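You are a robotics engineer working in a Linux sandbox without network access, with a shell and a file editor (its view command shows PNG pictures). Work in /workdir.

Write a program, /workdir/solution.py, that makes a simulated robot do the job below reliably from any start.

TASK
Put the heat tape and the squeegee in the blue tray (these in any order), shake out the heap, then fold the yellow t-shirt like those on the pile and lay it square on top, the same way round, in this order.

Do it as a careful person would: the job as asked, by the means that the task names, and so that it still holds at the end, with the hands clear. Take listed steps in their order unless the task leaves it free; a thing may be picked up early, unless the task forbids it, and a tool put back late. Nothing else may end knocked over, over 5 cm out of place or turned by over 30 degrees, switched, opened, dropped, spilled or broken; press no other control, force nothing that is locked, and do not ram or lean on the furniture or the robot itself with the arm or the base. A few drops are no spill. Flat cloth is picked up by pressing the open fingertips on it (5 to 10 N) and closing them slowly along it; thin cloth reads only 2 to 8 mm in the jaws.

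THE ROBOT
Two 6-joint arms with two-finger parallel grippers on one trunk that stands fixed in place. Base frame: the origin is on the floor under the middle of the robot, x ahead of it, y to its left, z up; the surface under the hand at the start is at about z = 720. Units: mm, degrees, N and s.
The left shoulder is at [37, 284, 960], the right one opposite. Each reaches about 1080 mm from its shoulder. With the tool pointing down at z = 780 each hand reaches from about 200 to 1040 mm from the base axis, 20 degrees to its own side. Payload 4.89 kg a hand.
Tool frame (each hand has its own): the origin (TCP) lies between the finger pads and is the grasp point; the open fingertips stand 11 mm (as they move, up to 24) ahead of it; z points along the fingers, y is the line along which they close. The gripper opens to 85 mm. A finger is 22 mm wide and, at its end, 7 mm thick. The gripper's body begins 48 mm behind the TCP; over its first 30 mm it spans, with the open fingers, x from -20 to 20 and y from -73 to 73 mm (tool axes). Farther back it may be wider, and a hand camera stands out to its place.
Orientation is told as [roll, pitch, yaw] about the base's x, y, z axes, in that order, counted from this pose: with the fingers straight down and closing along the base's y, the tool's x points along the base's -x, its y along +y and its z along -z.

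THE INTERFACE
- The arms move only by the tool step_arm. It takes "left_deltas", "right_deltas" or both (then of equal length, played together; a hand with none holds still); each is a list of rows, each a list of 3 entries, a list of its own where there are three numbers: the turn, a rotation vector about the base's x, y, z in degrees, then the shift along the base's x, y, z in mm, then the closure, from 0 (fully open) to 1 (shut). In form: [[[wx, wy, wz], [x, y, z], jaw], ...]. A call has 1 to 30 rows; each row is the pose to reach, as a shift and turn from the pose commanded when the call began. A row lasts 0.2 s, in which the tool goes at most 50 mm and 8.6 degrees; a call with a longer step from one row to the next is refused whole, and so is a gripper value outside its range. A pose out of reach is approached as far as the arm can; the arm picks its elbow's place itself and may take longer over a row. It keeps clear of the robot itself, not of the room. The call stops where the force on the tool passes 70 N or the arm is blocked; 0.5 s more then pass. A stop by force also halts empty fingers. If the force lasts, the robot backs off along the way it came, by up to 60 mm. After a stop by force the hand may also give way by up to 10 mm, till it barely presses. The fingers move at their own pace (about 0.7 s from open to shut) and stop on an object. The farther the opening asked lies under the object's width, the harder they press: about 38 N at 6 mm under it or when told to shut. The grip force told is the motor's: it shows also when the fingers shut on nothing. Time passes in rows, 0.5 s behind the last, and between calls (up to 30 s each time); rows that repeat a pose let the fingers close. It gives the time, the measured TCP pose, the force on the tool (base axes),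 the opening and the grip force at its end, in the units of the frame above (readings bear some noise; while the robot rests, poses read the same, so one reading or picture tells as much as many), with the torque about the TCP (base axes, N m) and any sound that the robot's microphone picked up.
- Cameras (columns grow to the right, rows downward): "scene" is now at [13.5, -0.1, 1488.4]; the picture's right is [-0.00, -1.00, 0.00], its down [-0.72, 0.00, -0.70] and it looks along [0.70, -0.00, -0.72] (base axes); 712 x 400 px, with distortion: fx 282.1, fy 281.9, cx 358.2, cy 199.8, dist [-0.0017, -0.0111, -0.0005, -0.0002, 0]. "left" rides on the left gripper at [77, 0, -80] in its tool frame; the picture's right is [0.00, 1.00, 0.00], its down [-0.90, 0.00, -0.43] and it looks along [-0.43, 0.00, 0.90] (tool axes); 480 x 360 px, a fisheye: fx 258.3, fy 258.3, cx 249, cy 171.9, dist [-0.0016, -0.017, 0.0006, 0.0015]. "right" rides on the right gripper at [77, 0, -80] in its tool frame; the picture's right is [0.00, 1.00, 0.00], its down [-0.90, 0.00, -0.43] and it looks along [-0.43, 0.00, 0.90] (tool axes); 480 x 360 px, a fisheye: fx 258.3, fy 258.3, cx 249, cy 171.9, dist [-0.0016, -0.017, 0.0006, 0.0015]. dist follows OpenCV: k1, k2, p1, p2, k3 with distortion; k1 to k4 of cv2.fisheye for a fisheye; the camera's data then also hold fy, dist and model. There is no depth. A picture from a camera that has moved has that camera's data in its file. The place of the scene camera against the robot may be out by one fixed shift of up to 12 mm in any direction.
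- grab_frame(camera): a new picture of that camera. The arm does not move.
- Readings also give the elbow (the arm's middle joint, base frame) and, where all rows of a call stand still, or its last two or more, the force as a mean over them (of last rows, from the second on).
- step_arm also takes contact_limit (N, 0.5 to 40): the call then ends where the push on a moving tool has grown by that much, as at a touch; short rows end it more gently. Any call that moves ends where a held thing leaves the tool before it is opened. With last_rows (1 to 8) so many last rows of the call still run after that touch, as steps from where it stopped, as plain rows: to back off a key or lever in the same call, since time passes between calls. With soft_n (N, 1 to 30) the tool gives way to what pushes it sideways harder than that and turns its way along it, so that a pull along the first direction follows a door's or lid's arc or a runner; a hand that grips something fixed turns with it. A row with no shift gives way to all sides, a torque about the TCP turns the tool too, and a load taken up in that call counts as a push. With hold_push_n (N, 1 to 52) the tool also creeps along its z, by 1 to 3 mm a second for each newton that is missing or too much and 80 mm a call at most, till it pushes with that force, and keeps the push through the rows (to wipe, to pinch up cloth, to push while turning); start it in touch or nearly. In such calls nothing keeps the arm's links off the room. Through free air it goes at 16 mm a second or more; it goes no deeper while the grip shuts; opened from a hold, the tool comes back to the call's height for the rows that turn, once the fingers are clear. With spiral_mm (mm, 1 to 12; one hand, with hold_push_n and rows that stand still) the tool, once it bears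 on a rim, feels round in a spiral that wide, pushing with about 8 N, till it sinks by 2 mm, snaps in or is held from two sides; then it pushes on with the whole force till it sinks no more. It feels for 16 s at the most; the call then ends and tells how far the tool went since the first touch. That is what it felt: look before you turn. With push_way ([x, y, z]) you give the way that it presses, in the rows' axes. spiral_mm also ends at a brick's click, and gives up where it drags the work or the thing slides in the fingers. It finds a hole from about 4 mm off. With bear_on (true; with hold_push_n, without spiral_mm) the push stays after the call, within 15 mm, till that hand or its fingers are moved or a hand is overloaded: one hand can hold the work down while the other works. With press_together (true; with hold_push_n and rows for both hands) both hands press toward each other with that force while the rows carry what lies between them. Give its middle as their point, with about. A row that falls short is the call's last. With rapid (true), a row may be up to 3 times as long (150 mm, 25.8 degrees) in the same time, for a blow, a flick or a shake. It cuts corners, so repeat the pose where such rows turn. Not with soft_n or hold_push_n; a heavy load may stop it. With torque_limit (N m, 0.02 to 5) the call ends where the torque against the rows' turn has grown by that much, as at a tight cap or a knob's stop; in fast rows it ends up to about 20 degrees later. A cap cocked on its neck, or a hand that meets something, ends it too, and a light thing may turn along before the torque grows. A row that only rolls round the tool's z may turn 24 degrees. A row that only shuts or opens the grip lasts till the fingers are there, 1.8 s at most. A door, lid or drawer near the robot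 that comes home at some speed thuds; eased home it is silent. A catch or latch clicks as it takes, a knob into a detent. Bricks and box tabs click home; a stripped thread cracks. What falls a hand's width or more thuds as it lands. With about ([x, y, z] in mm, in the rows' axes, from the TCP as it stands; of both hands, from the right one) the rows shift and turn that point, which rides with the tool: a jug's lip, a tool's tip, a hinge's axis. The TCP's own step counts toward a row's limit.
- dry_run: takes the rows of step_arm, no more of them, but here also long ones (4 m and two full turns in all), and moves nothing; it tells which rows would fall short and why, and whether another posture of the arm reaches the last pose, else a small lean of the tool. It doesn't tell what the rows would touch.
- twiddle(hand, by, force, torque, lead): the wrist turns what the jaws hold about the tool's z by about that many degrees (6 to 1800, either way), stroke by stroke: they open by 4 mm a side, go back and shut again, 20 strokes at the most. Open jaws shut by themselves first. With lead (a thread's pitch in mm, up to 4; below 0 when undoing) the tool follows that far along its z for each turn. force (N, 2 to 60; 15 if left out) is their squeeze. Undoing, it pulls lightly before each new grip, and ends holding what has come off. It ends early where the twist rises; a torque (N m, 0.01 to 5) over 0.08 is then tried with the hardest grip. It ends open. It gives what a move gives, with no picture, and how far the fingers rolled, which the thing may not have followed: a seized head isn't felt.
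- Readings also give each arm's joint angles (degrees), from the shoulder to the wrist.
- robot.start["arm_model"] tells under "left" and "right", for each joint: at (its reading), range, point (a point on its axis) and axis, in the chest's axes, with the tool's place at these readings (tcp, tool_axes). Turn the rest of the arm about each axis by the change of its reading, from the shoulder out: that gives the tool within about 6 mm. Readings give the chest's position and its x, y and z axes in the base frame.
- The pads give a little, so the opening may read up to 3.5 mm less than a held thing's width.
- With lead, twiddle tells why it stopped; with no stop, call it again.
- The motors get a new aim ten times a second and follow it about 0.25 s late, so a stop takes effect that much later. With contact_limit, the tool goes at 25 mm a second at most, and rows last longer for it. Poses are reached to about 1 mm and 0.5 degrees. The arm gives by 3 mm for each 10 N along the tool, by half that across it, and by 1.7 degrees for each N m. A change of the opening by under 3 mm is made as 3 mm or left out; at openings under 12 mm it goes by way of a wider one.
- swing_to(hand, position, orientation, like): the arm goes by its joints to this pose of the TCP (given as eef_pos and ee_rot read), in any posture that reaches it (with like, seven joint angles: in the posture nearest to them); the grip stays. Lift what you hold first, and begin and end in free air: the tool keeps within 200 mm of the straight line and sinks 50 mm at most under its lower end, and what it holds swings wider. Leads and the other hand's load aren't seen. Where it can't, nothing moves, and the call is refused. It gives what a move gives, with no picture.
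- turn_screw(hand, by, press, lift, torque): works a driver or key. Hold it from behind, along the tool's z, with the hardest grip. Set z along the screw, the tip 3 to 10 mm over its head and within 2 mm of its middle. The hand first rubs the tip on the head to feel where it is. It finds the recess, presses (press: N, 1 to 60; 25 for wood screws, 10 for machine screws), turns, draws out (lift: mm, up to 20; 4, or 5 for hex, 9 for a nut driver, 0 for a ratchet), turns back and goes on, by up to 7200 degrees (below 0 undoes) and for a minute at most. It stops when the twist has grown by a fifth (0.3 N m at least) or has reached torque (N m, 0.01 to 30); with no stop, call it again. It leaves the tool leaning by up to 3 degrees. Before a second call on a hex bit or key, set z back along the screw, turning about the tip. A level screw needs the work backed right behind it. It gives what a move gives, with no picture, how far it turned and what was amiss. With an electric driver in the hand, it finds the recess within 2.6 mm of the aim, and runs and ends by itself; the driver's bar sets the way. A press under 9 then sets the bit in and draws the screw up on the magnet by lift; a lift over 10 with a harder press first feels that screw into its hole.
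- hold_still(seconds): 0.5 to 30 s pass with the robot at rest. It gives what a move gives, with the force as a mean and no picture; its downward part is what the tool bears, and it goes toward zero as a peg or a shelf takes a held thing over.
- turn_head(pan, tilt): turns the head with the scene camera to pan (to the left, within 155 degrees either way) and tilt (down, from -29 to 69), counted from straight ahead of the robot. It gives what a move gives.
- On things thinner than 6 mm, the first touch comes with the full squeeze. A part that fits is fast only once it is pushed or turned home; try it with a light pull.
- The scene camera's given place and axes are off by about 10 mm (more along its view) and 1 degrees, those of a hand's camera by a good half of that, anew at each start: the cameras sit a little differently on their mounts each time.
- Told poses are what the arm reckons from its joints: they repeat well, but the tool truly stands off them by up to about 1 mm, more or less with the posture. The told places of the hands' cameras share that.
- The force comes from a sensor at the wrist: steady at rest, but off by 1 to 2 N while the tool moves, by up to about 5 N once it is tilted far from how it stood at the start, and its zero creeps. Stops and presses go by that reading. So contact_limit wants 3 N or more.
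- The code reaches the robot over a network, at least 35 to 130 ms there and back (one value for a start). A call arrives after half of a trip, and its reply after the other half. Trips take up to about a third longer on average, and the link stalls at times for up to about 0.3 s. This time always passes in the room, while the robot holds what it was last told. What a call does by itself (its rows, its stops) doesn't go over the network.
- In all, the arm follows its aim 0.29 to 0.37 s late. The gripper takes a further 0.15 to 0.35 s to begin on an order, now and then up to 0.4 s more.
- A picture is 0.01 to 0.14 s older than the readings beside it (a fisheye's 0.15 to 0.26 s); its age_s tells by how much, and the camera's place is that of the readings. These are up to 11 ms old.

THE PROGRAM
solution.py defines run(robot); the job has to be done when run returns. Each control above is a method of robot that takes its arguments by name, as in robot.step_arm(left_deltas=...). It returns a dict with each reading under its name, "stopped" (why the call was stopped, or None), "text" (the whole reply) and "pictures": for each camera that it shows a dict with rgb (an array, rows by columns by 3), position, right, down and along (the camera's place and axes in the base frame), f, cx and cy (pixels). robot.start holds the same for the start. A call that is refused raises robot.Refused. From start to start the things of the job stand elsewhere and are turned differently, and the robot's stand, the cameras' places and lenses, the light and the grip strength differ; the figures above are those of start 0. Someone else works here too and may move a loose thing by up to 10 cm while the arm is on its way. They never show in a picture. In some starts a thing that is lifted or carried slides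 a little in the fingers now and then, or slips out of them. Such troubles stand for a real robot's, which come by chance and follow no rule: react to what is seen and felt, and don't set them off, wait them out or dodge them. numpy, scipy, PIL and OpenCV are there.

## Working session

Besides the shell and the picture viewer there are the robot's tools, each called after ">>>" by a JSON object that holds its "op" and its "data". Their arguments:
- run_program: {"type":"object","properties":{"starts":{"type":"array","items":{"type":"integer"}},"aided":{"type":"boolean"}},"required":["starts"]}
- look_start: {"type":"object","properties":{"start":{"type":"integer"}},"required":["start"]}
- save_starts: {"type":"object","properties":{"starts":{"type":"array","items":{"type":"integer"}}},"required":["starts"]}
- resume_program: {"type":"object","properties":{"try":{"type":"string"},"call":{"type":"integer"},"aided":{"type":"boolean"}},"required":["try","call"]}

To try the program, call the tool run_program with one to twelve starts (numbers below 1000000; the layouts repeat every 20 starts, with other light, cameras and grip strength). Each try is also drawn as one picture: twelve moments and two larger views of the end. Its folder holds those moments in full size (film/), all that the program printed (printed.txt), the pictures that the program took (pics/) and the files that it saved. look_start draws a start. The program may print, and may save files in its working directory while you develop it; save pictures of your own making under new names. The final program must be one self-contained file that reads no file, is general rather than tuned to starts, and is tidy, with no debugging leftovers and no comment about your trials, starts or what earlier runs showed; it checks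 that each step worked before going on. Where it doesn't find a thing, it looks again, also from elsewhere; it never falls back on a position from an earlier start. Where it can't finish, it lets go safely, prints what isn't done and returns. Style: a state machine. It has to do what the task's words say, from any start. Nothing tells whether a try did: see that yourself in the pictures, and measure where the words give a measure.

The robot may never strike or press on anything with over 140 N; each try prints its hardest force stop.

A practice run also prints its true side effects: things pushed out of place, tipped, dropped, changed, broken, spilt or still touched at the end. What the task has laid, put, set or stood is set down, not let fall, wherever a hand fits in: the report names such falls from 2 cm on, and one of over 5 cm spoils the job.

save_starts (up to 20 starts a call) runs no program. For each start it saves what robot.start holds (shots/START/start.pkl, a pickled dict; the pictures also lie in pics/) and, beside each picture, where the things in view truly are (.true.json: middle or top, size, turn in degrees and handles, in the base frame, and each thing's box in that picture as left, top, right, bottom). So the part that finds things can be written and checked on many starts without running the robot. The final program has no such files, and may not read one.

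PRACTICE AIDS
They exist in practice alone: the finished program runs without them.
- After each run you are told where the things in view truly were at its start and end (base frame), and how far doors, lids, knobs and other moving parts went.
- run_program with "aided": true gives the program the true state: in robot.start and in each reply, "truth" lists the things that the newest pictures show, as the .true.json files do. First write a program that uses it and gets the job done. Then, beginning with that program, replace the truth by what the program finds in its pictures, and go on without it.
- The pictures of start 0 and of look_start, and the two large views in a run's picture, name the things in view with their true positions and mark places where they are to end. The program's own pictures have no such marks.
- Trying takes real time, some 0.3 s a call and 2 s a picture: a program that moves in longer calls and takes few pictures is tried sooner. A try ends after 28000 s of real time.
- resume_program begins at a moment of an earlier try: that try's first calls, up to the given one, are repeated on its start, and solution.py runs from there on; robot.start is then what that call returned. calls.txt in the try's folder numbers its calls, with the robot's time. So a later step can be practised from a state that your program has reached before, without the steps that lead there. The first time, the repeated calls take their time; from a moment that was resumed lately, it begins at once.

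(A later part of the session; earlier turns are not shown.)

```bash
cd /workdir && cat src/c_job.py | head -520
```

```text
# ---------------------------------------------------------------- the job

BOARD, TRAY_RIM, PILE_TOP = 729.0, 759.0, 771.0
PILE_PRINT = 45.0  # from the middle of a folded shirt to its print
HALF_ROOM = 278.0  # half the width of table that the outspread shirt needs
CLEARANCE = 16.0  # how much wider than a thing the jaws open for it
TIME_ALLOWED, TIME_TO_REDO, TIME_TO_FOLD = 2000.0, 600.0, 250.0
# Hand, yaw, sideways lean and offset from the pile's print of the views that calibrate the hand cameras.
STAR_VIEWS = (("right", 0, 0, (30, 180, 350)), ("right", 0, 0, (30, -200, 350)), ("right", 160, 0, (30, 0, 130)),
              ("right", 90, 20, (30, 0, 130)), ("right", 90, -25, (30, 0, 130)), ("right", 0, 0, (30, 0, 100)),
              ("left", 0, -30, (30, 100, 380)), ("left", 0, -35, (30, 0, 130)))

Thing = namedtuple("Thing", "name find z reach width slot")
Thing.__doc__ = "How a thing is found, how high and how far from its middle it shows, its width in the jaws and its place in the tray."
TRAY = Thing("tray", find_tray, TRAY_RIM - 2, 130.0, None, None)
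TAPE = Thing("heat tape", find_tape, 750.0, 70.0, 54.0, 33.0)
SQUEEGEE = Thing("squeegee", find_squeegee, 745.0, 70.0, 36.0, -38.0)
SQUEEGEE_BY_ENDS = SQUEEGEE._replace(width=70.0)

Bite = namedtuple("Bite", "opening depth meet thickness")
Bite.__doc__ = "A pinch across an edge: how far in from it the inner finger stands, and where the fingers meet."
Grip = namedtuple("Grip", "start meet axis yaw opening thickness")


def edge_grip(edge, inward, yaw, bite):
    return Grip(edge + (bite.depth - bite.opening / 2) * way(inward), edge + bite.meet * way(inward), inward,
                wrap(inward - 90, yaw, 180), bite.opening, bite.thickness)


def corner_grip(hand, points, corner):
    inward = heading(points[length(points - corner) < 45].mean(0) - corner)
    spot = corner + 20 * way(inward)
    return Grip(spot, spot, inward + 90, wrap(inward, -90 * SIDE[hand], 180), 45.0, 0.0)


def grip_pose(grip, surface):
    slope = np.degrees(np.arctan2(grip.thickness, grip.opening))
    return Pose.with_tips(at(grip.start, surface + grip.thickness / 2), grip.yaw, slope * way(grip.axis), grip.opening)


def edge_near(points, spot, inward):
    """The outermost point of the cloth on the line through spot that runs along the heading inward."""
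    along, aside = (points - spot) @ way(inward), (points - spot) @ way(inward + 90)
    near = (np.abs(aside) < 6) & (np.abs(along) < 70)
    if not near.any():
        raise Setback("the cloth's edge is not where it was expected")
    return spot + along[near].min() * way(inward)


def corner_near(points, spot):
    """The point of the cloth's edge that stands out most round spot."""
    return points[length(points - (spot + 0.3 * (spot - points.mean(0)))).argmin()]


def finger_room(thing, spot, yaw, tray, *solids):
    """How far the fingers, open round a thing at spot, would stay from the walls of the tray and from other things."""
    fingers = np.array([spot + side * ((thing.width + CLEARANCE) / 2 + 10) * way(yaw + 90) + along * way(yaw)
                        for side in (1, -1) for along in range(-10, 11, 5)])
    return min(np.abs(outside(tray, fingers)).min(), *(outside(box, fingers).min() for box in solids)) - 13


def lay_frames(end, span, drop, facing, surface, surplus, leans):
    """The poses by which two hands lay down cloth that hangs drop below them, drawing it against the heading facing.

    They start surplus farther off than the cloth is long and finish on both sides of end, going from one lean to the other.
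    """
    path = ((drop + surplus, surface + drop + 25), (drop + surplus - 20, surface + drop - 15),
            (drop + surplus / 3 - 40, surface + drop - 40), (60, end[2] + 25), (0, end[2]))
    return [bar(at(end[:2] + to_go * way(facing), z), span, facing, lean * way(facing))
            for (to_go, z), lean in zip(path, np.linspace(*leans, len(path)))]


class Job:
    """A state machine: each state does one step, checks it and returns the next state.

    calibrate -> stow (once for each thing) -> map_table -> inspect
    inspect -> take_heap -> shake_and_pass -> lay_by_ends -> inspect
    inspect -> shake_by_corner -> lay_by_ends -> inspect
    inspect -> lay_by_top or lay_by_hem -> inspect
    inspect -> fold_side (twice) -> fold_half -> stack -> smooth -> check_stack
    check_stack -> the end, or take_off -> shake_and_pass
    any setback -> recover
    """

    CORNER_BITE = Bite(36.0, 26.0, 14.0, 3.0)
    FLAP_BITE = Bite(34.0, 25.0, 25.0, 3.0)
    HEM_BITE = Bite(45.0, 36.0, 18.0, 7.0)
    PACKET_BITE = Bite(60.0, 48.0, 22.0, 15.0)
    PACKET_SPAN = 125.0
    FOLD_AT = (91.0, 82.0)  # how far from the shirt's middle its sides are folded, at the collar and at the hem

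    def __init__(self, robot):
        self.arms, self.eyes, self.matcher = Arms(robot), Eyes(robot), Matcher()
        self.to_do = ["stowing the heat tape and the squeegee", "folding the t-shirt and laying it on the pile"]
        self.resume = self.calibrate
        self.setbacks = 0
        self.star = self.pile = self.clear = self.middle = self.near = None
        self.shirt = self.lie = self.face_up = self.body = self.holder = self.fold = None
        self.lays, self.sides_to_fold = [], []

    @property
    def time_left(self):
        return TIME_ALLOWED - self.arms.reading["time_s"]

    def work(self):
        state = self.calibrate
        while state and self.time_left > 0 and self.setbacks < 8:
            try:
                state = state()
            except (Setback, ValueError, IndexError) as setback:  # the latter two: a shape that cannot be measured
                print(f"Setback: {setback}.")
                self.setbacks += 1
                state = self.recover
        self.stand_clear()
        print("Not done: " + "; ".join(self.to_do) + "." if self.to_do else "Done.")

    # ------------------------------------------------------------ looking

    def look_from(self, hand, pose):
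        self.arms.move(Leg({hand: pose}, 400), SETTLE, rapid=True)
        return self.eyes.look(hand)

    def survey(self, y=0.0):
        near, far = Pose(at((535, y), 1095)), Pose(at((730, y), 1050), 0, (10, 0))
        self.arms.move(*self.arms.route({"left": PARK["left"], "right": far}, 400), SETTLE, rapid=True)
        return [self.eyes.look("right"), self.look_from("right", near)]

    def lookouts(self):
        """Pictures in which to search: from high up, from low over the shirt board, then from high up elsewhere."""
        yield self.survey(self.star[1])
        for along, aside in product((330, 230), (0, 90, -90)):
            spot = self.star[:2] + along * way(self.pile.facing) + aside * way(self.pile.facing + 90)
            yield [self.look_from("right", Pose(at(spot, 930)))]
        for aside in (200, -150, 400):
            yield self.survey(self.star[1] + aside)

    def locate(self, thing):
        """Finds a thing and measures it from close by."""
        for pictures in self.lookouts():
            box = thing.find(TopView(pictures, thing.z, (730, pictures[0]["position"][1]), (400, 400), 1.5).on_table())
            for _ in range(3 if box else 0):
                picture = self.look_from("right", Pose(at(box.centre + (30, 0), 890)))
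                guess, box = box, thing.find(TopView([picture], thing.z, box.centre, (thing.reach,) * 2, 0.5))
                if not box:
                    break
                if length(box.centre - guess.centre) < 15:
                    return box
        raise Setback(f"the {thing.name} is not in view")

    def cloth_in(self, pictures):
        view = TopView(pictures, TABLE + 4)
        parts = blobs(grown(grown(((view.yellowness > 0.2) | view.blue) & self.clear, 2), -2), 300)
        if not parts:
            return None
        return Shirt(view.xy[parts[0]], view.xy[grown(parts[0], 40) & ~(view.seen & self.clear)],
                     (view.blue & grown(parts[0], -3)).sum() * view.cell ** 2 > 100, view)

    def see_shirt(self):
        for aside in (-30, -200, 150):
            self.shirt = self.cloth_in(self.survey(self.middle + aside))
            if self.shirt:
                return self.shirt
        raise Setback("the shirt is not in view")

    def see_pile(self, z):
        """The box round the pile, the points that it covers and the view of it, at the height z."""
        for _ in range(3):
            view = TopView([self.look_from("right", Pose(self.star + (52, 0, 340)))], z, self.star[:2], (280, 260), 1.0)
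            parts = blobs(grown(grown(view.yellow, -3), 3), 15000)
            if not parts:
                break
            box = box_round(view.xy[parts[0]])
            shift = box.centre - PILE_PRINT * way(box.facing) - self.star[:2]
            self.star = self.star + at(shift, 0)
            if length(shift) < 30:
                return box, view.xy[parts[0]], view
        raise Setback("the pile is not in view")

    def see_print(self):
        """Where the print on top of the pile is, from two views of it; None if it does not show."""
        sightings = []
        for aside in (100, -100):
            picture = self.look_from("right", Pose(self.star + (30, aside, 300)))
            stars = TopView([picture], PILE_TOP, self.star[:2], (130, 130), 1.0).stars()
            if not stars:
                return None
            sightings.append((picture["position"], at(stars[0], PILE_TOP) - picture["position"]))
        (first, ray), (second, other) = sightings
        return first + ray * np.linalg.lstsq(np.array([ray, -other]).T, second - first, rcond=None)[0][0]

    # ------------------------------------------------------------ handling rigid things

    def touch_down(self, z):
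        """Lowers the right hand gently until it touches something or its fingertips are at z. Returns their height."""
        arms = self.arms
        arms.move(Leg(arms.shifted(["right"], (0, 0, z - arms.pose["right"].tip[2])), 25), contact_limit=4.0)
        return arms.pose["right"].tip[2]

    def pick(self, thing, spot, yaw):
        arms, opening = self.arms, min(thing.width + CLEARANCE, OPEN)
        arms.move(Leg({"right": Pose.with_tips(at(spot, TRAY_RIM + 12), yaw, width=opening)}), SETTLE)
        floor = self.touch_down(TABLE - 4)
        if floor > BOARD + 10 and self.setbacks < 2:
            raise Setback(f"something is in the way of the fingers at the {thing.name}")
        grip = Pose.with_tips(at(spot, floor + 5), yaw, width=thing.width)
        arms.move(Leg({"right": grip._replace(width=opening)}), Leg({"right": grip._replace(width=thing.width - 9)}, rows=5))
        self.check_grasp(thing)

    def check_grasp(self, thing):
        if not -6 < self.arms.opening("right") - thing.width < 6:
            raise Setback(f"the {thing.name} is not between the fingers")

    def carry(self, thing, spot, yaw):
        """Takes the held thing to spot, just above the tray's rim, and lowers it. Returns whether it came to stand low."""
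        arms, level = self.arms, max(self.arms.pose["right"].tip[2], BOARD + 5)
        up = arms.pose["right"].shifted((0, 0, level + 40 - arms.pose["right"].tip[2]))
        arms.move(Leg({"right": up}, 100), Leg({"right": up._replace(pos=at(spot, up.pos[2]), yaw=yaw)}, 100), SETTLE)
        self.check_grasp(thing)
        return self.touch_down(TABLE - 4) < level + 16

    def release(self, thing):
        arms, opening = self.arms, thing.width + 10
        opened, raised = (arms.shifted(["right"], (0, 0, height), opening) for height in (0.5, 70))
        arms.move(Leg(opened, rows=3), SETTLE, Leg(raised, 120))

    def make_room(self, squeegee, tray, tape):
        """Takes the squeegee by its ends and sets it aside if the fingers don't fit beside it. Returns whether it did."""
        def room(spot):
            return finger_room(SQUEEGEE, spot, squeegee.facing, tray, self.pile, tape)

        spots = [squeegee.centre + shift * way(squeegee.facing + 90) for shift in sorted(range(-45, 46, 5), key=abs)]
        spots = [spot for spot in spots if min(outside(tray, spot), outside(self.pile, spot)) > 20]
        spot = max(spots, key=lambda spot: min(room(spot), 12.0), default=squeegee.centre)
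        if room(squeegee.centre) > -2 or room(spot) < room(squeegee.centre) + 5:
            return False
        yaw = wrap(squeegee.facing + 90, 0, 180)
        self.pick(SQUEEGEE_BY_ENDS, squeegee.centre, yaw)
        self.carry(SQUEEGEE_BY_ENDS, spot, yaw)
        self.release(SQUEEGEE_BY_ENDS)
        return True

    # ------------------------------------------------------------ handling cloth

    def check_hold(self, hands):
        for hand in hands:
            if not self.arms.holds(hand):
                raise Setback(f"the {hand} hand holds no cloth")

    def pinch(self, grips, then=(), surface=TABLE):
        """Presses the open fingertips on the cloth and closes them slowly along it.

        The hands nod so that they can also go through the poses then. Returns these poses with the same nods.
        """
        arms = self.arms

        def raised(height):
            return {hand: grip_pose(grip, surface + height) for hand, grip in grips.items()}

        def pressed(height):
            return {hand: pose.shifted((0, 0, 11 * np.sin(np.radians(abs(nods[hand])))))
                    for hand, pose in nodded(raised(height), nods).items()}

        nods = arms.nods_for([raised(75), raised(0), *then], empty=True)
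        arms.move(*arms.route(pressed(75)), Leg(pressed(22)), SETTLE)
        rest = {hand: arms.force(hand)[2] for hand in grips}
        arms.move(Leg(pressed(6)), Leg(pressed(-1), rows=2), Leg({}))
        for _ in range(3):
            excess = {hand: arms.force(hand)[2] - rest[hand] - 7.5 for hand in grips}
            if max(map(abs, excess.values())) < 3.5:
                break
            arms.move(Leg({hand: arms.pose[hand].shifted((0, 0, np.clip(0.3 * excess[hand], -3, 12))) for hand in grips}), SETTLE)
        shut = {hand: Pose.with_tips(arms.pose[hand].tip + at(grip.meet - grip.start, 0), grip.yaw, arms.pose[hand].lean)
                for hand, grip in grips.items()}
        arms.move(Leg(shut, rows=max(grip.opening for grip in grips.values()) / 7, ramp=True), Leg({}))
        self.check_hold(grips)
        return [nodded(frame, nods) for frame in then]

    def let_go(self, hands):
        opened = self.arms.shifted(hands, width=35.0)
        back, up = retreat(opened)
        self.arms.move(Leg(opened), SETTLE, Leg(back, 150), Leg(up))

    def shake(self, hands):
        high, low = self.arms.shifted(hands), self.arms.shifted(hands, (0, 0, -130))
        self.arms.move(*[Leg(low, 700), Leg({}), Leg(high, 700), Leg({})] * 2, rapid=True)
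        self.check_hold(hands)

    def trail(self, holder, shake):
        """Lets the shirt hang from one hand and then draws it out over the table toward that hand's side."""
        arms, side, free = self.arms, SIDE[holder], OTHER[holder]

        def both(holder_y, holder_z, free_y):
            return {holder: Pose.with_tips(at((500, self.middle + side * holder_y), holder_z), -90 * side, (0, -16 * side)),
                    free: Pose(at((500, self.middle + side * free_y), 1000), 90 * side)}

        top = both(-180, 1215, -500)
        stops = (arms.pose[holder].toward(top[holder], part) for part in (0.5, 0.75))
        stops = (pose._replace(pos=at(pose.pos, 1160)) for pose in stops)
        stop = next((pose for pose in stops if arm_shape(holder, pose)[1] > 15), top[holder])
        arms.move(Leg({holder: stop, free: top[free]}), Leg(top))
        self.check_hold([holder])
        if shake:
            self.shake([holder])
        arms.move(Leg(both(260, 880, -50), 220), SETTLE)
        self.check_hold([holder])

    def take_tail(self, holder):
        """Pinches the end of the trailing shirt with the free hand."""
        arms, side, free = self.arms, SIDE[holder], OTHER[holder]
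        tail = self.cloth_in([self.eyes.look(free)])
        tail = tail or self.cloth_in([self.look_from(free, arms.pose[free].nodded(20).shifted((0, 50 * side, 0)))])
        if not tail:
            raise Setback("the end of the shirt is not in view")
        self.pinch({free: corner_grip(free, tail.points, tail.points[np.argmin(side * tail.points[:, 1])])})

    def stretch(self, centre, slack, taut):
        """Draws the hands apart until the cloth between them is straight. Returns their distance."""
        self.arms.move(Leg(bar(centre, slack)), SETTLE)
        self.check_hold(HANDS)
        self.arms.move(Leg(bar(centre, taut), 25), contact_limit=3.5)
        span = self.arms.pose["left"].pos[1] - self.arms.pose["right"].pos[1] - 6
        self.arms.move(Leg(bar(centre, span)))
        return span

    def lay(self, frames):
        """Takes the hanging cloth to the first poses, lets it come to rest, draws it through the others and lets go."""
        nods = self.arms.nods_for(frames + retreat(frames[-1]))
        first, *rest = (nodded(frame, nods) for frame in frames)
        self.arms.move(Leg(first, 160), Leg({}, rows=3))
        self.check_hold(HANDS)
        self.arms.move(*(Leg(frame, 180) for frame in rest))
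        self.check_hold(HANDS)
        self.let_go(HANDS)
        self.setbacks = 0

    def spread(self, drop):
        """Stretches the shirt between the hands, shakes it and lays it down toward the robot; drop is how far it hangs."""
        chord = length(self.arms.pose["left"].tip - self.arms.pose["right"].tip)
        span = self.stretch(at((520, self.middle), 1170), max(chord - 20, 200), 535)
        self.shake(HANDS)
        end = at((self.near + 90, self.middle + max(span / 2 - 225, 0)), TABLE + 18)
        lean = np.interp(drop, (300, 380), (15, 35))
        self.lay(lay_frames(end, span, drop, 0, TABLE, 90, (lean, lean)))

    def turn_over(self, grips, targets, height):
        """Pinches a flap with both hands, carries it over in an arc and sets it down."""
        back = way(heading(sum(grips[hand].meet - targets[hand] for hand in HANDS)))
        arc = []
        for part in np.linspace(0, 1, 9)[1:]:
            arc.append({})
            for hand, grip in grips.items():
                chord = at(targets[hand] - grip.meet, height)
                tip = at(grip.meet, TABLE + 0.38 * length(chord) * np.sin(np.pi * part)) + chord * (1 - np.cos(np.pi * part)) / 2
                arc[-1][hand] = Pose.with_tips(tip, grip.yaw, 35 * part * back)
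        arc = self.pinch(grips, arc + retreat(arc[-1]))[:len(arc)]
        self.arms.move(*(Leg(frame, 170) for frame in arc))
        self.check_hold(HANDS)
        self.let_go(HANDS)

    def stand_clear(self):
        """Sets down what the hands still hold and parks them, as far as that can be done."""
        arms = self.arms
        with suppress(Setback):
            arms.separate()
        lifted = [hand for hand in HANDS if arms.holds(hand) and arms.pose[hand].tip[2] > TABLE + 60]
        with suppress(Setback):
            if self.middle is None and arms.holds("right"):
                self.touch_down(TABLE - 4)
            elif lifted:
                arms.move(Leg({hand: bar(at((560, self.middle), TABLE + 50), 220)[hand] for hand in lifted}, 150))
        for hand in HANDS:
            with suppress(Setback):
                arms.move(Leg(arms.shifted([hand], width=min(arms.opening(hand) + 25, OPEN))), SETTLE)
        for _ in range(2):
            for hand in HANDS:
                with suppress(Setback):
                    arms.move(Leg(arms.shifted([hand], (0, 0, max(0.0, 880 - arms.pose[hand].pos[2])))))
            for hand in sorted(HANDS, key=lambda hand: -SIDE[hand] * arms.pose[hand].pos[1]):
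                with suppress(Setback):
                    arms.move(*arms.route({hand: PARK[hand]}))

    # ------------------------------------------------------------ states: preparing and stowing

    def calibrate(self):
        """Finds the print on the pile and views it from several sides to learn how the hand cameras sit."""
        view = TopView(self.survey(-120.0 * (self.setbacks % 4)), PILE_TOP)
        stars = view.stars()
        if not stars:
            raise Setback("the pile is not in view")
        guess = at(min(stars, key=lambda star: view.table[length(view.xy - star) < 170].mean()), PILE_TOP)
        sightings = []
        for hand, yaw, lean, offset in STAR_VIEWS:
            pose = Pose(guess, yaw, (0, lean))
            if hand == "left":
                self.arms.move(Leg({"right": Pose(at((450, -560), 1100))}, 400), rapid=True)
            picture = self.look_from(hand, pose.shifted(pose.rot.apply(offset)))
            for star in TopView([picture], PILE_TOP, guess[:2], (100, 100), 0.5).stars()[:1]:
                sightings.append((hand, picture, at(star, PILE_TOP)))
        self.arms.move(Leg({"left": PARK["left"]}, 400), rapid=True)
        if len(sightings) < 6:
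            raise Setback("the pile's print is not in view from all sides")
        self.star, miss = self.eyes.calibrate(sightings, guess)
        if miss >= 3.0:
            raise Setback("the views of the pile do not agree")
        self.pile = self.see_pile(self.star[2] - 8)[0]
        self.resume, self.setbacks = self.stow, 0
        return self.stow

    def stow(self):
        """Looks what is in the tray, and puts in the next thing that is not."""
        tray, tape, squeegee = (self.locate(thing) for thing in (TRAY, TAPE, SQUEEGEE))
        tray = tray._replace(facing=wrap(tray.facing, 90, 180))
        tape_at, squeegee_at = (self.place_in(tray, thing, box) for thing, box in ((TAPE, tape), (SQUEEGEE, squeegee)))
        if tape_at is None or (squeegee_at is None and abs(tape_at) < 20 and self.setbacks < 2):
            thing, box, taken, last = TAPE, tape, squeegee_at, tray.facing - 90
            first = max(last + np.array([0, 20, -20, 40, -40, 60, -60, 90]),
                        key=lambda yaw: min(finger_room(TAPE, tape.centre, yaw, tray, self.pile, squeegee), 8))
        elif squeegee_at is None:
            if self.make_room(squeegee, tray, tape):
                return self.stow
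            thing, box, taken, last, first = SQUEEGEE, squeegee, tape_at, tray.facing, wrap(squeegee.facing, 90, 180)
        else:
            self.to_do.pop(0)
            self.resume, self.setbacks = self.map_table, 0
            return self.map_table
        slot = thing.slot if taken is None else -np.copysign(thing.slot, taken)
        self.pick(thing, box.centre, first)
        fits = self.carry(thing, tray.centre + slot * way(tray.facing), last)
        if not fits:
            self.carry(thing, box.centre, first)
        self.release(thing)
        if not fits:
            raise Setback(f"the {thing.name} did not go down into the tray")
        return self.stow

    @staticmethod
    def place_in(tray, thing, box):
        """How far along the tray a thing lies from its middle; None if it is not in it."""
        along, aside = offset_in(tray, box.centre)
        return along if max(abs(along) - tray.long / 2, abs(aside) - tray.wide / 2) < 4 - thing.width / 2 else None

    def map_table(self):
        """Notes the bare table round the heap: the room in which the shirt may be spread."""
        view = TopView(self.survey(120.0 * (self.setbacks % 3)), TABLE)
        heaps = [blob for blob in blobs(view.yellow, 2000) if not blob[length(view.xy - self.star[:2]) < 10].any()]
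        heaps = [blob for blob in heaps if view.table[grown(blob, 10) & ~grown(blob, 5)].mean() > 0.5]
        if not heaps:
            raise Setback("the heap is not in view")
        self.clear = grown(grown(view.table | grown(heaps[0], 10), 1), -1)
        y = view.xy[heaps[0]].mean(0)[1]
        self.near = view.xy[self.clear & (np.abs(view.xy[..., 1] - y) < 30), 0].min()
        blocked = view.xy[grown(grown(view.seen & ~self.clear, -2), 2)]
        beside = blocked[(blocked[:, 0] > self.near + 30) & (blocked[:, 0] < self.near + 480), 1]
        self.middle = beside[beside < y].max(initial=y - 380) + HALF_ROOM
        self.resume, self.setbacks = self.inspect, 0
        return self.inspect

    # ------------------------------------------------------------ states: spreading the shirt

    def inspect(self):
        """Looks how the shirt lies and picks the step that brings it nearer to lying flat on its face, collar near."""
        shirt = self.see_shirt()
        box = box_round(shirt.points)
        if max(box.long, box.wide) < 320 or self.setbacks > 2:
            return self.take_heap
        misfit, self.lie = self.matcher.fit(shirt.points, shirt.hidden, flat=True)
        flat = misfit < 0.45
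        if not flat:
            misfit, self.lie = self.matcher.fit(shirt.points, shirt.hidden)
            if misfit > 0.35:
                self.lie = None
                return self.shake_by_corner
        self.face_up = lies_face_up(shirt, self.lie)
        if not self.face_up and abs(wrap(self.lie.facing)) < 20:
            body = self.body = Body.of(shirt.points)
            tolerance = 1 + 0.15 * self.lays.count("hem") if self.time_left > TIME_TO_FOLD else np.inf
            if flat and abs(body.facing) < 12 and abs(self.lie.y - self.middle) < 50 and body.flaw(shirt.points) < tolerance:
                self.sides_to_fold, self.lays = [1, -1], []
                return self.fold_side
            if sum(body.reach(shirt.points, body.long - 22)) > 296 and self.lays[-1:] != ["hem"] and self.setbacks < 2:
                return self.lay_by_hem
        holds = self.top_holds()
        if len(holds) == 2 and self.lays[-2:] != ["top", "top"] and self.setbacks < 2:
            chord = self.lie.place(holds["left"]) - self.lie.place(holds["right"])
            if length(chord) > 200 and abs(wrap(heading(chord) - 90)) < 95:
                return self.lay_by_top
        return self.shake_by_corner

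    def for_hand(self, hand, point):
        """That point of the shirt, or its mirror image, which this hand must hold for the print to face the robot."""
        return point * (1, -SIDE[hand] if self.face_up else SIDE[hand])

    def top_holds(self):
        """For each hand the end of its sleeve or else its shoulder, if they can be pinched."""
        return {hand: self.for_hand(hand, point) for hand in HANDS for point in (SHOULDER, SLEEVE_TIP)
                if self.lie.can_be_pinched(self.for_hand(hand, point))}

    def take_heap(self):
        """Pinches the top of the heap."""
        arms, points = self.arms, self.shirt.points
        spot = points[length(points - points.mean(0)).argmin()]
        arms.move(Leg({"right": Pose(at(spot, 860), 45.0, width=45.0)}))
        for height in (58, 40):
            arms.move(Leg({"right": Pose(at(spot, TABLE + height), 45.0, width=45.0)}, 150))
            arms.move(Leg(arms.shifted(["right"], width=0.0)))
            if arms.opening("right") > 2.0:
                break
            arms.move(Leg(arms.shifted(["right"], width=45.0)))
        else:
            self.pinch({"right": Grip(spot, spot, 135.0, 45.0, 45.0, 0.0)})
        return self.shake_and_pass

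    def shake_and_pass(self):
        """Shakes out what hangs from the right hand and passes it by its end to the left one."""
        arms = self.arms
        self.trail("right", shake=True)
        self.take_tail("right")
        arms.move(Leg(bar(at((500, self.middle), 1080), 200)))
        self.check_hold(["left"])
        arms.move(Leg(arms.shifted(["right"], width=60.0)), SETTLE)
```

```bash
cd /workdir && sed -n 520,700p src/c_job.py
```

```text
        arms.move(Leg(arms.shifted(["right"], width=60.0)), SETTLE)
        self.holder = "left"
        return self.lay_by_ends

    def shake_by_corner(self):
        """Takes a corner that sticks out; if the shirt's lie is known, with the hand that it belongs in."""
        points = self.shirt.points
        corners = [(hand, self.for_hand(hand, point)) for hand in HANDS for point in (SLEEVE_TIP, HEM_CORNER) if self.lie]
        known = [(hand, corner_near(points, self.lie.place(point))) for hand, point in corners if self.lie.bare(point, 18)]
        if known:
            # The corner farthest on its hand's own side comes first; the others get their turn if that leads nowhere.
            known.sort(key=lambda option: SIDE[option[0]] * (self.middle - option[1][1]))
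            self.holder, corner = known[(self.lays.count("ends") // 3 + self.setbacks) % len(known)]
        else:
            hull = cv2.approxPolyDP(cv2.convexHull(points.astype(np.float32)), 12, True)[:, 0].astype(float)
            ends = hull[list(np.unravel_index(cdist(hull, hull).argmax(), (len(hull),) * 2))]
            corner = hull[np.abs((hull - ends[0]) @ way(heading(ends[1] - ends[0]) + 90)).argmax()]
            self.holder = "left" if corner[1] > self.middle else "right"
        self.arms.move(Leg({OTHER[self.holder]: PARK[OTHER[self.holder]]}, 400), rapid=True)
        self.pinch({self.holder: corner_grip(self.holder, points, corner)})
        return self.lay_by_ends

    def lay_by_ends(self):
        """Takes the end opposite the held one and spreads the shirt between them."""
        self.trail(self.holder, shake=False)
        self.take_tail(self.holder)
        self.spread(300)
        self.lays.append("ends")
        return self.inspect

    def lay_by_top(self):
        """Spreads the shirt by its sleeves or shoulders, which lays its body flat on its face."""
        points, holds = self.shirt.points, self.top_holds()
        corners = {hand: corner_near(points, self.lie.place(point)) for hand, point in holds.items()}
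        chord = corners["left"] - corners["right"]
        centre = (sum(corners.values()) / 2 + (600, self.middle)) / 2
        lifted = bar(at(centre, TABLE + 200), length(chord) - 40, wrap(heading(chord) - 90) / 2)
        lifted, = self.pinch({hand: corner_grip(hand, points, corner) for hand, corner in corners.items()}, [lifted])
        self.arms.move(Leg(lifted))
        self.spread(SHIRT_LENGTH - 20 - min(point[0] for point in holds.values()))
        self.lays.append("top")
        return self.inspect

    def lay_by_hem(self):
        """Holds the shirt up by its hem, shakes it and lays it away from the robot, which draws its collar and sleeves flat."""
        points, body = self.shirt.points, self.body
        corners = {hand: edge_near(points, body.place(body.long, SIDE[hand] * (reach - 24)), body.facing + 180)
                   for hand, reach in zip(HANDS, body.reach(points, body.long - 22))}
        span = length(corners["left"] - corners["right"])
        self.pinch({hand: edge_grip(corner, body.facing + 180, body.facing - 90 * SIDE[hand], self.CORNER_BITE)
                    for hand, corner in corners.items()})
        self.arms.move(*(Leg(bar(at((x, self.middle), z), span)) for x, z in ((720, 950), (560, 1200))))
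        self.shake(HANDS)
        path = ((35, 440, 0), (55, 400, 0), (105, 350, 0), (405, 50, 12), (465, 18, 12))
        self.lay([bar(at((self.near + x, self.middle), TABLE + z), span, lean=(lean, 0)) for x, z, lean in path])
        self.lays.append("hem")
        return self.inspect

    # ------------------------------------------------------------ states: folding and stacking

    def cuff(self, body, side):
        """The outermost point of the sleeve on this side."""
        down, out = body.measure(self.shirt.points)
        sleeve = (down < 240) & (side * out > (side * out[down < 240]).max() - 8)
        return edge_near(self.shirt.points, body.place(down[sleeve].mean() + 4, out[sleeve].mean()), body.across + 90 + 90 * side)

    def fold_side(self):
        """Folds one side over the back, by the sleeve and the hem corner."""
        side, body = self.sides_to_fold.pop(0), self.body
        inward = body.across + 90 + 90 * side
        far = "left" if body.collar[1] > 0 else "right"
        corner = edge_near(self.shirt.points, body.place(body.long - 20, side * HEM_CORNER[1]), inward)
        grips, targets = {}, {}
        for hand, edge in {far: corner, OTHER[far]: self.cuff(body, side)}.items():
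            down, out = body.measure(edge)
            flap = side * out - np.interp(down, (0, body.long), self.FOLD_AT)
            grips[hand] = edge_grip(edge, inward, 0, self.FLAP_BITE)
            targets[hand] = edge + (2 * flap - self.FLAP_BITE.depth) * way(inward)
        self.turn_over(grips, targets, 17)
        reach = (side * body.measure(self.see_shirt().points)[1]).max()
        if not 75 < reach < 114:
            raise Setback(f"the folded side reaches {reach:.0f} mm from the middle")
        return self.fold_side if self.sides_to_fold else self.fold_half

    def fold_half(self):
        """Folds the hem over to the collar."""
        box, bite = box_round(self.shirt.points), self.HEM_BITE
        body = self.body._replace(collar=box.centre, facing=box.facing)
        top, hem = body.measure(self.shirt.points)[0].min(), body.hem(self.shirt.points)
        grips = {hand: edge_grip(body.place(hem, 65 * side), box.facing + 180, box.facing - 90 * side, bite)
                 for hand, side in SIDE.items()}
        self.turn_over(grips, {hand: body.place(top + 14 + bite.depth, 65 * side) for hand, side in SIDE.items()}, 26)
        box, jut = box_round(self.see_shirt().points), sticking_out(self.shirt.points)
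        neat = abs(box.long - self.pile.long) < 22 and abs(box.wide - self.pile.wide) < 22 and jut < 11
        if not neat and self.time_left > TIME_TO_REDO:
            raise Setback(f"the folded shirt measures {box.long:.0f} by {box.wide:.0f} mm and juts out by {jut:.0f} mm")
        return self.stack

    def stack(self):
        """Lifts the folded shirt by its fold and lays it on the pile, which turns its print up."""
        self.pile = self.see_pile(self.star[2] - 8)[0]
        box, bite, pile = box_round(self.shirt.points), self.PACKET_BITE, self.pile
        grips = {}
        for hand, side in SIDE.items():
            spot = box.centre + box.long / 2 * way(box.facing) + side * self.PACKET_SPAN / 2 * way(box.facing + 90)
            edge = edge_near(self.shirt.points, spot, box.facing + 180)
            grips[hand] = edge_grip(edge, box.facing + 180, box.facing - 90 * side, bite)
        drop = box.long - bite.depth
        centre = box.centre + 20 * way(box.facing)
        lifts = self.pinch(grips, [bar(at(centre, z), self.PACKET_SPAN, box.facing) for z in (TABLE + drop, PILE_TOP + drop + 35)])
        self.arms.move(*(Leg(frame, 150) for frame in lifts))
        self.check_hold(HANDS)
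        self.resume = self.check_stack
        self.fold = pile.centre - (box.long / 2 - 6) * way(pile.facing)
        end = at(self.fold + bite.depth * way(pile.facing), PILE_TOP + 38)
        self.lay(lay_frames(end, self.PACKET_SPAN, drop, pile.facing, PILE_TOP, 40, (38, 22)))
        return self.smooth

    def smooth(self):
        """Strokes the top of the shirt lightly toward its fold, which draws out the slack that the fingers have left."""
        arms, facing = self.arms, self.pile.facing
        frames = [bar(at(self.fold + 18 * way(facing), PILE_TOP + height), self.PACKET_SPAN, facing) for height in (100, 45, 4)]
        nods = arms.nods_for(frames, empty=True)
        above, close, pressed = (nodded(frame, nods) for frame in frames)
        arms.move(*arms.route(above), Leg(close), SETTLE)
        arms.move(Leg(pressed, 25), contact_limit=3.0)
        arms.move(Leg(arms.shifted(HANDS, at(-9 * way(facing), 0)), 20), SETTLE)
        arms.move(Leg(arms.shifted(HANDS, (0, 0, 90)), 120))
        return self.check_stack

    def check_stack(self):
        """Checks that the shirt lies smooth on the pile, with its print in the middle and nothing sticking out."""
        cloth = self.cloth_in(self.survey(self.middle))
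        on_table = cloth and cloth.points[:, 1].mean() > self.middle - HALF_ROOM
        star = self.see_print()
        box, points, view = self.see_pile(PILE_TOP + 14)
        overhang, covered = outside(self.pile, points).max(), star is None or star[2] > self.star[2] + 6
        if on_table or (not covered and overhang < 25):
            self.resume = self.inspect
            return self.inspect
        place = self.pile._replace(centre=self.pile.centre + (12 - PILE_PRINT) * way(self.pile.facing), long=52, wide=36)
        square = covered and star is not None and outside(place, star[:2]) < 0 and overhang < 16
        if square and sticking_out(points) < 11 and creased_area(view, box) < 110:
            self.to_do.clear()
            return None
        self.to_do = ["laying the t-shirt smooth and square on the pile"]
        return self.take_off if self.time_left > TIME_TO_REDO else None

    def take_off(self):
        """Lifts a badly laid shirt off the pile, by the part that hangs over if there is one, to begin again."""
        points = self.see_pile(PILE_TOP)[1]
        over = points[outside(self.pile, points) > 30]
        spot, surface = self.pile.centre, PILE_TOP + 14
        if len(over) > 2000:
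            spot = over[length(over - over.mean(0)).argmin()]
            self.arms.move(Leg({"right": Pose.with_tips(at(spot, PILE_TOP + 60), 0.0, width=45.0)}), SETTLE)
            surface = self.touch_down(TABLE - 4)
        self.pinch({"right": Grip(spot, spot, 90.0, 0.0, 45.0, 0.0)}, surface=surface)
        self.arms.move(Leg(self.arms.shifted(["right"], (0, 0, 380)), 150))
        self.check_hold(["right"])
        self.resume = self.inspect
        return self.shake_and_pass

    def recover(self):
        """Goes on with a shirt that still hangs from a hand; else lets go and starts again from what can be seen."""
        arms = self.arms
        holders = [hand for hand in HANDS if arms.holds(hand) and arms.pose[hand].tip[2] > TABLE + 130]
        if holders and self.middle is not None and self.setbacks < 3:
            self.holder = holders[0]
            arms.separate()
            arms.move(Leg(arms.shifted([OTHER[self.holder]], width=60.0)), SETTLE)
            return self.lay_by_ends
        self.stand_clear()
        return self.resume


def run(robot):
    Job(robot).work()
```

```bash
cd /workdir && cat src/a_core.py
```

```text
"""Put the tape and the squeegee in the tray, shake out the t-shirt, fold it and lay it on the pile.

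Lengths are in mm, angles in degrees and forces in N, in the robot's base frame.
"""
from collections import namedtuple
from contextlib import suppress
from itertools import product, takewhile

import cv2
import numpy as np
from scipy.optimize import least_squares, minimize
from scipy.spatial.distance import cdist
from scipy.spatial.transform import Rotation
from scipy.stats import theilslopes

HANDS = ("left", "right")
SIDE = {"left": 1, "right": -1}
OTHER = {"left": "right", "right": "left"}
TABLE = 720.0
OPEN = 85.0
NODS = (0, 8, -8, 16, -16, 24, -24, 32, -32)

Leg = namedtuple("Leg", "poses speed rows ramp", defaults=(240.0, 1, False))
SETTLE = Leg({}, rows=2)


class Setback(Exception):
    """A step did not work; the robot has to let go, look again and go on from what it sees."""


# ---------------------------------------------------------------- geometry

def way(angle):
    return np.array([np.cos(np.radians(angle)), np.sin(np.radians(angle))])


def heading(vector):
    return float(np.degrees(np.arctan2(vector[1], vector[0])))


def length(vector):
    return np.linalg.norm(vector, axis=-1)


def wrap(angle, centre=0.0, period=360.0):
    return (angle - centre + period / 2) % period - period / 2 + centre


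def at(xy, z):
    return np.array([xy[0], xy[1], z], float)


def tilt(lean):
    return Rotation.from_rotvec([lean[1], -lean[0], 0.0], degrees=True)


def tip_reach(width):
    """How far the fingertips stand ahead of the TCP at this opening."""
    return 11.0 + 0.93 * (np.sqrt(57.15 ** 2 - (width / 2 - 4.9) ** 2) - 43.0)


class Pose(namedtuple("Pose", "pos yaw lean width", defaults=(0.0, (0.0, 0.0), OPEN))):
    """A hand whose camera looks along the heading yaw and whose jaws close across it.

    The fingers point down, and along the horizontal vector lean by as many degrees as it is long.
    """

    @classmethod
    def with_tips(cls, tip, yaw, lean=(0.0, 0.0), width=0.0):
        return cls(tip - tilt(lean).apply([0.0, 0.0, -tip_reach(width)]), yaw, lean, width)

    @property
    def rot(self):
        return tilt(self.lean) * Rotation.from_euler("z", self.yaw, degrees=True)

    @property
    def pointing(self):
        return tilt(self.lean).apply([0.0, 0.0, -1.0])

    @property
    def tip(self):
        return self.pos + self.pointing * tip_reach(self.width)

    def nodded(self, angle):
        """The same fingertips with the hand leaned along its heading, which keeps both of them level."""
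        return Pose.with_tips(self.tip, self.yaw, self.lean + angle * way(self.yaw), self.width)

    def shifted(self, shift):
        return self._replace(pos=self.pos + shift)

    def toward(self, goal, part):
        return Pose(*(np.add(old, part * np.subtract(new, old)) for old, new in zip(self, goal)))


PARK = {hand: Pose(np.array([450.0, 450.0 * side, 1050.0]), -90.0 * side) for hand, side in SIDE.items()}


def bar(centre, span, facing=0.0, lean=(0.0, 0.0)):
    """Both hands shut, side by side across the heading facing, with their cameras outward."""
    return {hand: Pose.with_tips(centre + at(side * span / 2 * way(facing + 90), 0), facing - 90 * side, lean)
            for hand, side in SIDE.items()}


def nodded(frame, nods):
    return {hand: pose.nodded(nods[hand]) for hand, pose in frame.items()}


def retreat(frame):
    """The poses by which open hands leave cloth that they have laid down: back along the fingers, then up."""
    back = {hand: pose.shifted((0, 0, 8) - 38 * pose.pointing)._replace(width=35.0) for hand, pose in frame.items()}
    return [back, {hand: pose.shifted((0, 0, 50))._replace(lean=np.multiply(pose.lean, 0.7)) for hand, pose in back.items()}]


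# ---------------------------------------------------------------- arms

def arm_shape(hand, pose):
    """Balls (x, y, z, radius) that cover the arm in this pose, and the reach it has to spare."""
    side, up = SIDE[hand], np.array([0.0, 0.0, 1.0])
    camera, jaws, fingers = pose.rot.apply([[-1.0, 0, 0], [0, 1.0, 0], [0, 0, -1.0]])
    shoulder, flange = np.array([60.0, 420.0 * side, 960.0]), pose.pos - 241.7 * fingers
    swing = heading(flange - shoulder) + side * np.degrees(np.arcsin(133.3 / max(length((flange - shoulder)[:2]), 134.0)))
    out, inward = at(way(swing), 0), at(way(swing - 90 * side), 0)
    link = np.cross(fingers, -side * inward)
    link /= length(link)
    wrist = flange - 99.7 * link
    far, high = (wrist - shoulder) @ out, wrist[2] - shoulder[2]
    spare = 817.0 - np.hypot(far, high)
    chord = 817.0 - max(spare, 0.1)
    rise = np.arctan2(high, far) + np.arccos((425.0 ** 2 + chord ** 2 - 392.2 ** 2) / (850.0 * chord))
    elbow = shoulder + 425.0 * (np.cos(rise) * out + np.sin(rise) * up)
    palm, spread = pose.pos - 60 * fingers, jaws * (8 + pose.width / 2)
    limbs = [(elbow, elbow + 150 * inward, 60), (elbow, wrist - 126 * inward, 40), (wrist - 148 * inward, wrist, 42),
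             (wrist - 20 * link, flange, 42), (flange - 20 * fingers, pose.pos - 95 * fingers, 42),
             (palm - spread, palm + spread, 23), (palm, pose.pos + 12 * fingers, 12 + pose.width / 4),
             (pose.pos - 100 * fingers + 60 * camera, pose.pos - 95 * fingers + 80 * camera, 24)]
    return np.vstack([np.linspace([*a, r], [*b, r], 2 + int(length(b - a) / 25)) for a, b, r in limbs]), spare


def arm_gap(left, right):
    return (cdist(left[:, :3], right[:, :3]) - left[:, 3:] - right[:, 3]).min()


class Arms:
    """Moves the hands through absolute poses and keeps track of the poses last commanded."""

    def __init__(self, robot):
        self.robot = robot
        self.reading = robot.start
        self.pose = {hand: self.measured(hand, Pose(None)) for hand in HANDS}

    def measured(self, hand, near):
        rot = Rotation.from_euler("xyz", self.reading[hand + "_ee_rot"], degrees=True)
        fingers = rot.apply([0.0, 0.0, -1.0])
        lean = np.degrees(np.arctan2(length(fingers[:2]), -fingers[2])) * way(heading(fingers))
        yaw = heading((tilt(lean).inv() * rot).apply([1.0, 0.0, 0.0]))
        return Pose(np.array(self.reading[hand + "_eef_pos"], float), wrap(yaw, near.yaw), lean, near.width)

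    def force(self, hand):
        return np.array(self.reading[hand + "_force"], float)

    def opening(self, hand):
        return self.reading[hand + "_gripper_width"]

    def holds(self, hand):
        return self.opening(hand) > self.pose[hand].width + 1.5

    def shifted(self, hands, shift=(0, 0, 0), width=None):
        """The present poses, shifted and with another opening."""
        poses = {hand: self.pose[hand].shifted(shift) for hand in hands}
        return poses if width is None else {hand: pose._replace(width=width) for hand, pose in poses.items()}

    def move(self, *legs, **options):
        """Plays the legs. Returns whether a contact_limit ended them; any other stop is a setback."""
        rows = self.rows_for(legs, 3 if options.get("rapid") else 1)
        while rows:
            count = len(list(takewhile(lambda row: all(abs(pose.yaw - self.pose[hand].yaw) < 165 for hand, pose in row.items()),
                                       rows[:30])))
            stopped, rows = self.play(rows[:count], options), rows[count:]
            if stopped and "contact_limit" in options and "left the tool" not in stopped:
                return True
            if stopped:
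                raise Setback(f"the arms were stopped: {stopped}")
        return False

    def route(self, goal, speed=240.0):
        """Legs to the goal poses: both hands at once or, where the arms would meet on the way, one after the other."""
        def gap(legs):
            return min(arm_gap(*(arm_shape(hand, row.get(hand, self.pose[hand]))[0] for hand in HANDS))
                       for row in self.rows_for(legs, 1))

        firsts = [[]] + [[Leg({hand: pose}, speed)] for hand, pose in goal.items()]
        firsts += [[Leg({hand: PARK[hand]}, speed), Leg({OTHER[hand]: goal[OTHER[hand]]}, speed)]
                   for hand in HANDS if len(goal) == 2]
        return max((first + [Leg(goal, speed)] for first in firsts), key=lambda legs: min(gap(legs), 20.0))

    def separate(self):
        """Steps the upper hand away while the arms stand in each other's way."""
        hand = max(HANDS, key=lambda hand: self.pose[hand].pos[2])
        other = arm_shape(OTHER[hand], self.pose[OTHER[hand]])[0]

        def gap(pose):
            return arm_gap(arm_shape(hand, pose)[0], other)

        for _ in range(3):
            if gap(self.pose[hand]) > 30:
                break
            steps = sorted(map(self.pose[hand].shifted, product((-50, 0, 50), (-50, 0, 50), (0, 50))), key=gap, reverse=True)
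            for pose in steps[:6]:
                if self.can_follow([Leg({hand: pose})]):
                    self.move(Leg({hand: pose}))
                    break

    def nods_for(self, frames, empty=False):
        """The least nod of each hand with which the arms get through these poses; empty hands may come by a detour."""
        def options(hand):
            for nod in NODS if hand in frames[0] else NODS[:1]:
                balls, spare = zip(*(arm_shape(hand, frame.get(hand, self.pose[hand]).nodded(nod)) for frame in frames))
                if min(spare) > 8:
                    yield nod, balls

        ranked = []
        for (left, left_balls), (right, right_balls) in product(*map(options, HANDS)):
            gap = min(map(arm_gap, left_balls, right_balls))
            if gap > 5:
                ranked.append((left ** 2 + right ** 2 + 100 * max(0.0, 25 - gap), left, right))
        for _, *pair in sorted(ranked)[:25]:
            nods = dict(zip(HANDS, pair))
            first, *rest = (nodded(frame, nods) for frame in frames)
            if self.can_follow((self.route(first) if empty else [Leg(first)]) + [Leg(frame) for frame in rest]):
                return nods
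        raise Setback("the arms have no room for the next move")

    def can_follow(self, legs):
        rows = self.rows_for(legs, 1)
        rows = [rows[index] for index in np.unique(np.linspace(0, len(rows) - 1, 30).round().astype(int))]
        try:
            return "fall short" not in self.robot.dry_run(**self.deltas(rows))["text"]
        except self.robot.Refused:
            return False

    def rows_for(self, legs, haste):
        now = {hand: self.pose[hand] for hand in HANDS if any(hand in leg.poses for leg in legs)}
        rows = []
        for leg in legs:
            goal, count = {**now, **leg.poses}, leg.rows
            for hand, old in now.items():
                nod = length(np.subtract(goal[hand].lean, old.lean))
                turn = np.hypot(nod, abs(goal[hand].yaw - old.yaw) + 0.5 * nod * bool(goal[hand].yaw != old.yaw))
                count = max(count, length(goal[hand].pos - old.pos) / (0.2 * leg.speed), turn / (8.4 * haste))
                if not leg.ramp:
                    now[hand] = old._replace(width=goal[hand].width)
            count = int(np.ceil(count))
            rows += [{hand: old.toward(goal[hand], step / count) for hand, old in now.items()} for step in range(1, count + 1)]
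            now = goal
        return rows

    def deltas(self, rows):
        return {hand + "_deltas": [[(row[hand].rot * self.pose[hand].rot.inv()).as_rotvec(degrees=True).tolist(),
                                    (row[hand].pos - self.pose[hand].pos).tolist(),
                                    float(np.clip(1 - row[hand].width / OPEN, 0, 1))] for row in rows]
                for hand in rows[0]}

    def play(self, rows, options):
        """Plays the rows in one call. Returns why the hands did not get to their end, or None."""
        try:
            self.reading = self.robot.step_arm(**self.deltas(rows), **options)
        except self.robot.Refused as refusal:
            raise Setback(f"a move was refused: {refusal}") from refusal
        stopped = self.reading["stopped"] or ("a pose is out of reach" if "out of reach" in self.reading["text"] else None)
        for hand, goal in rows[-1].items():
            self.pose[hand] = self.measured(hand, goal) if stopped else goal
        return stopped
```

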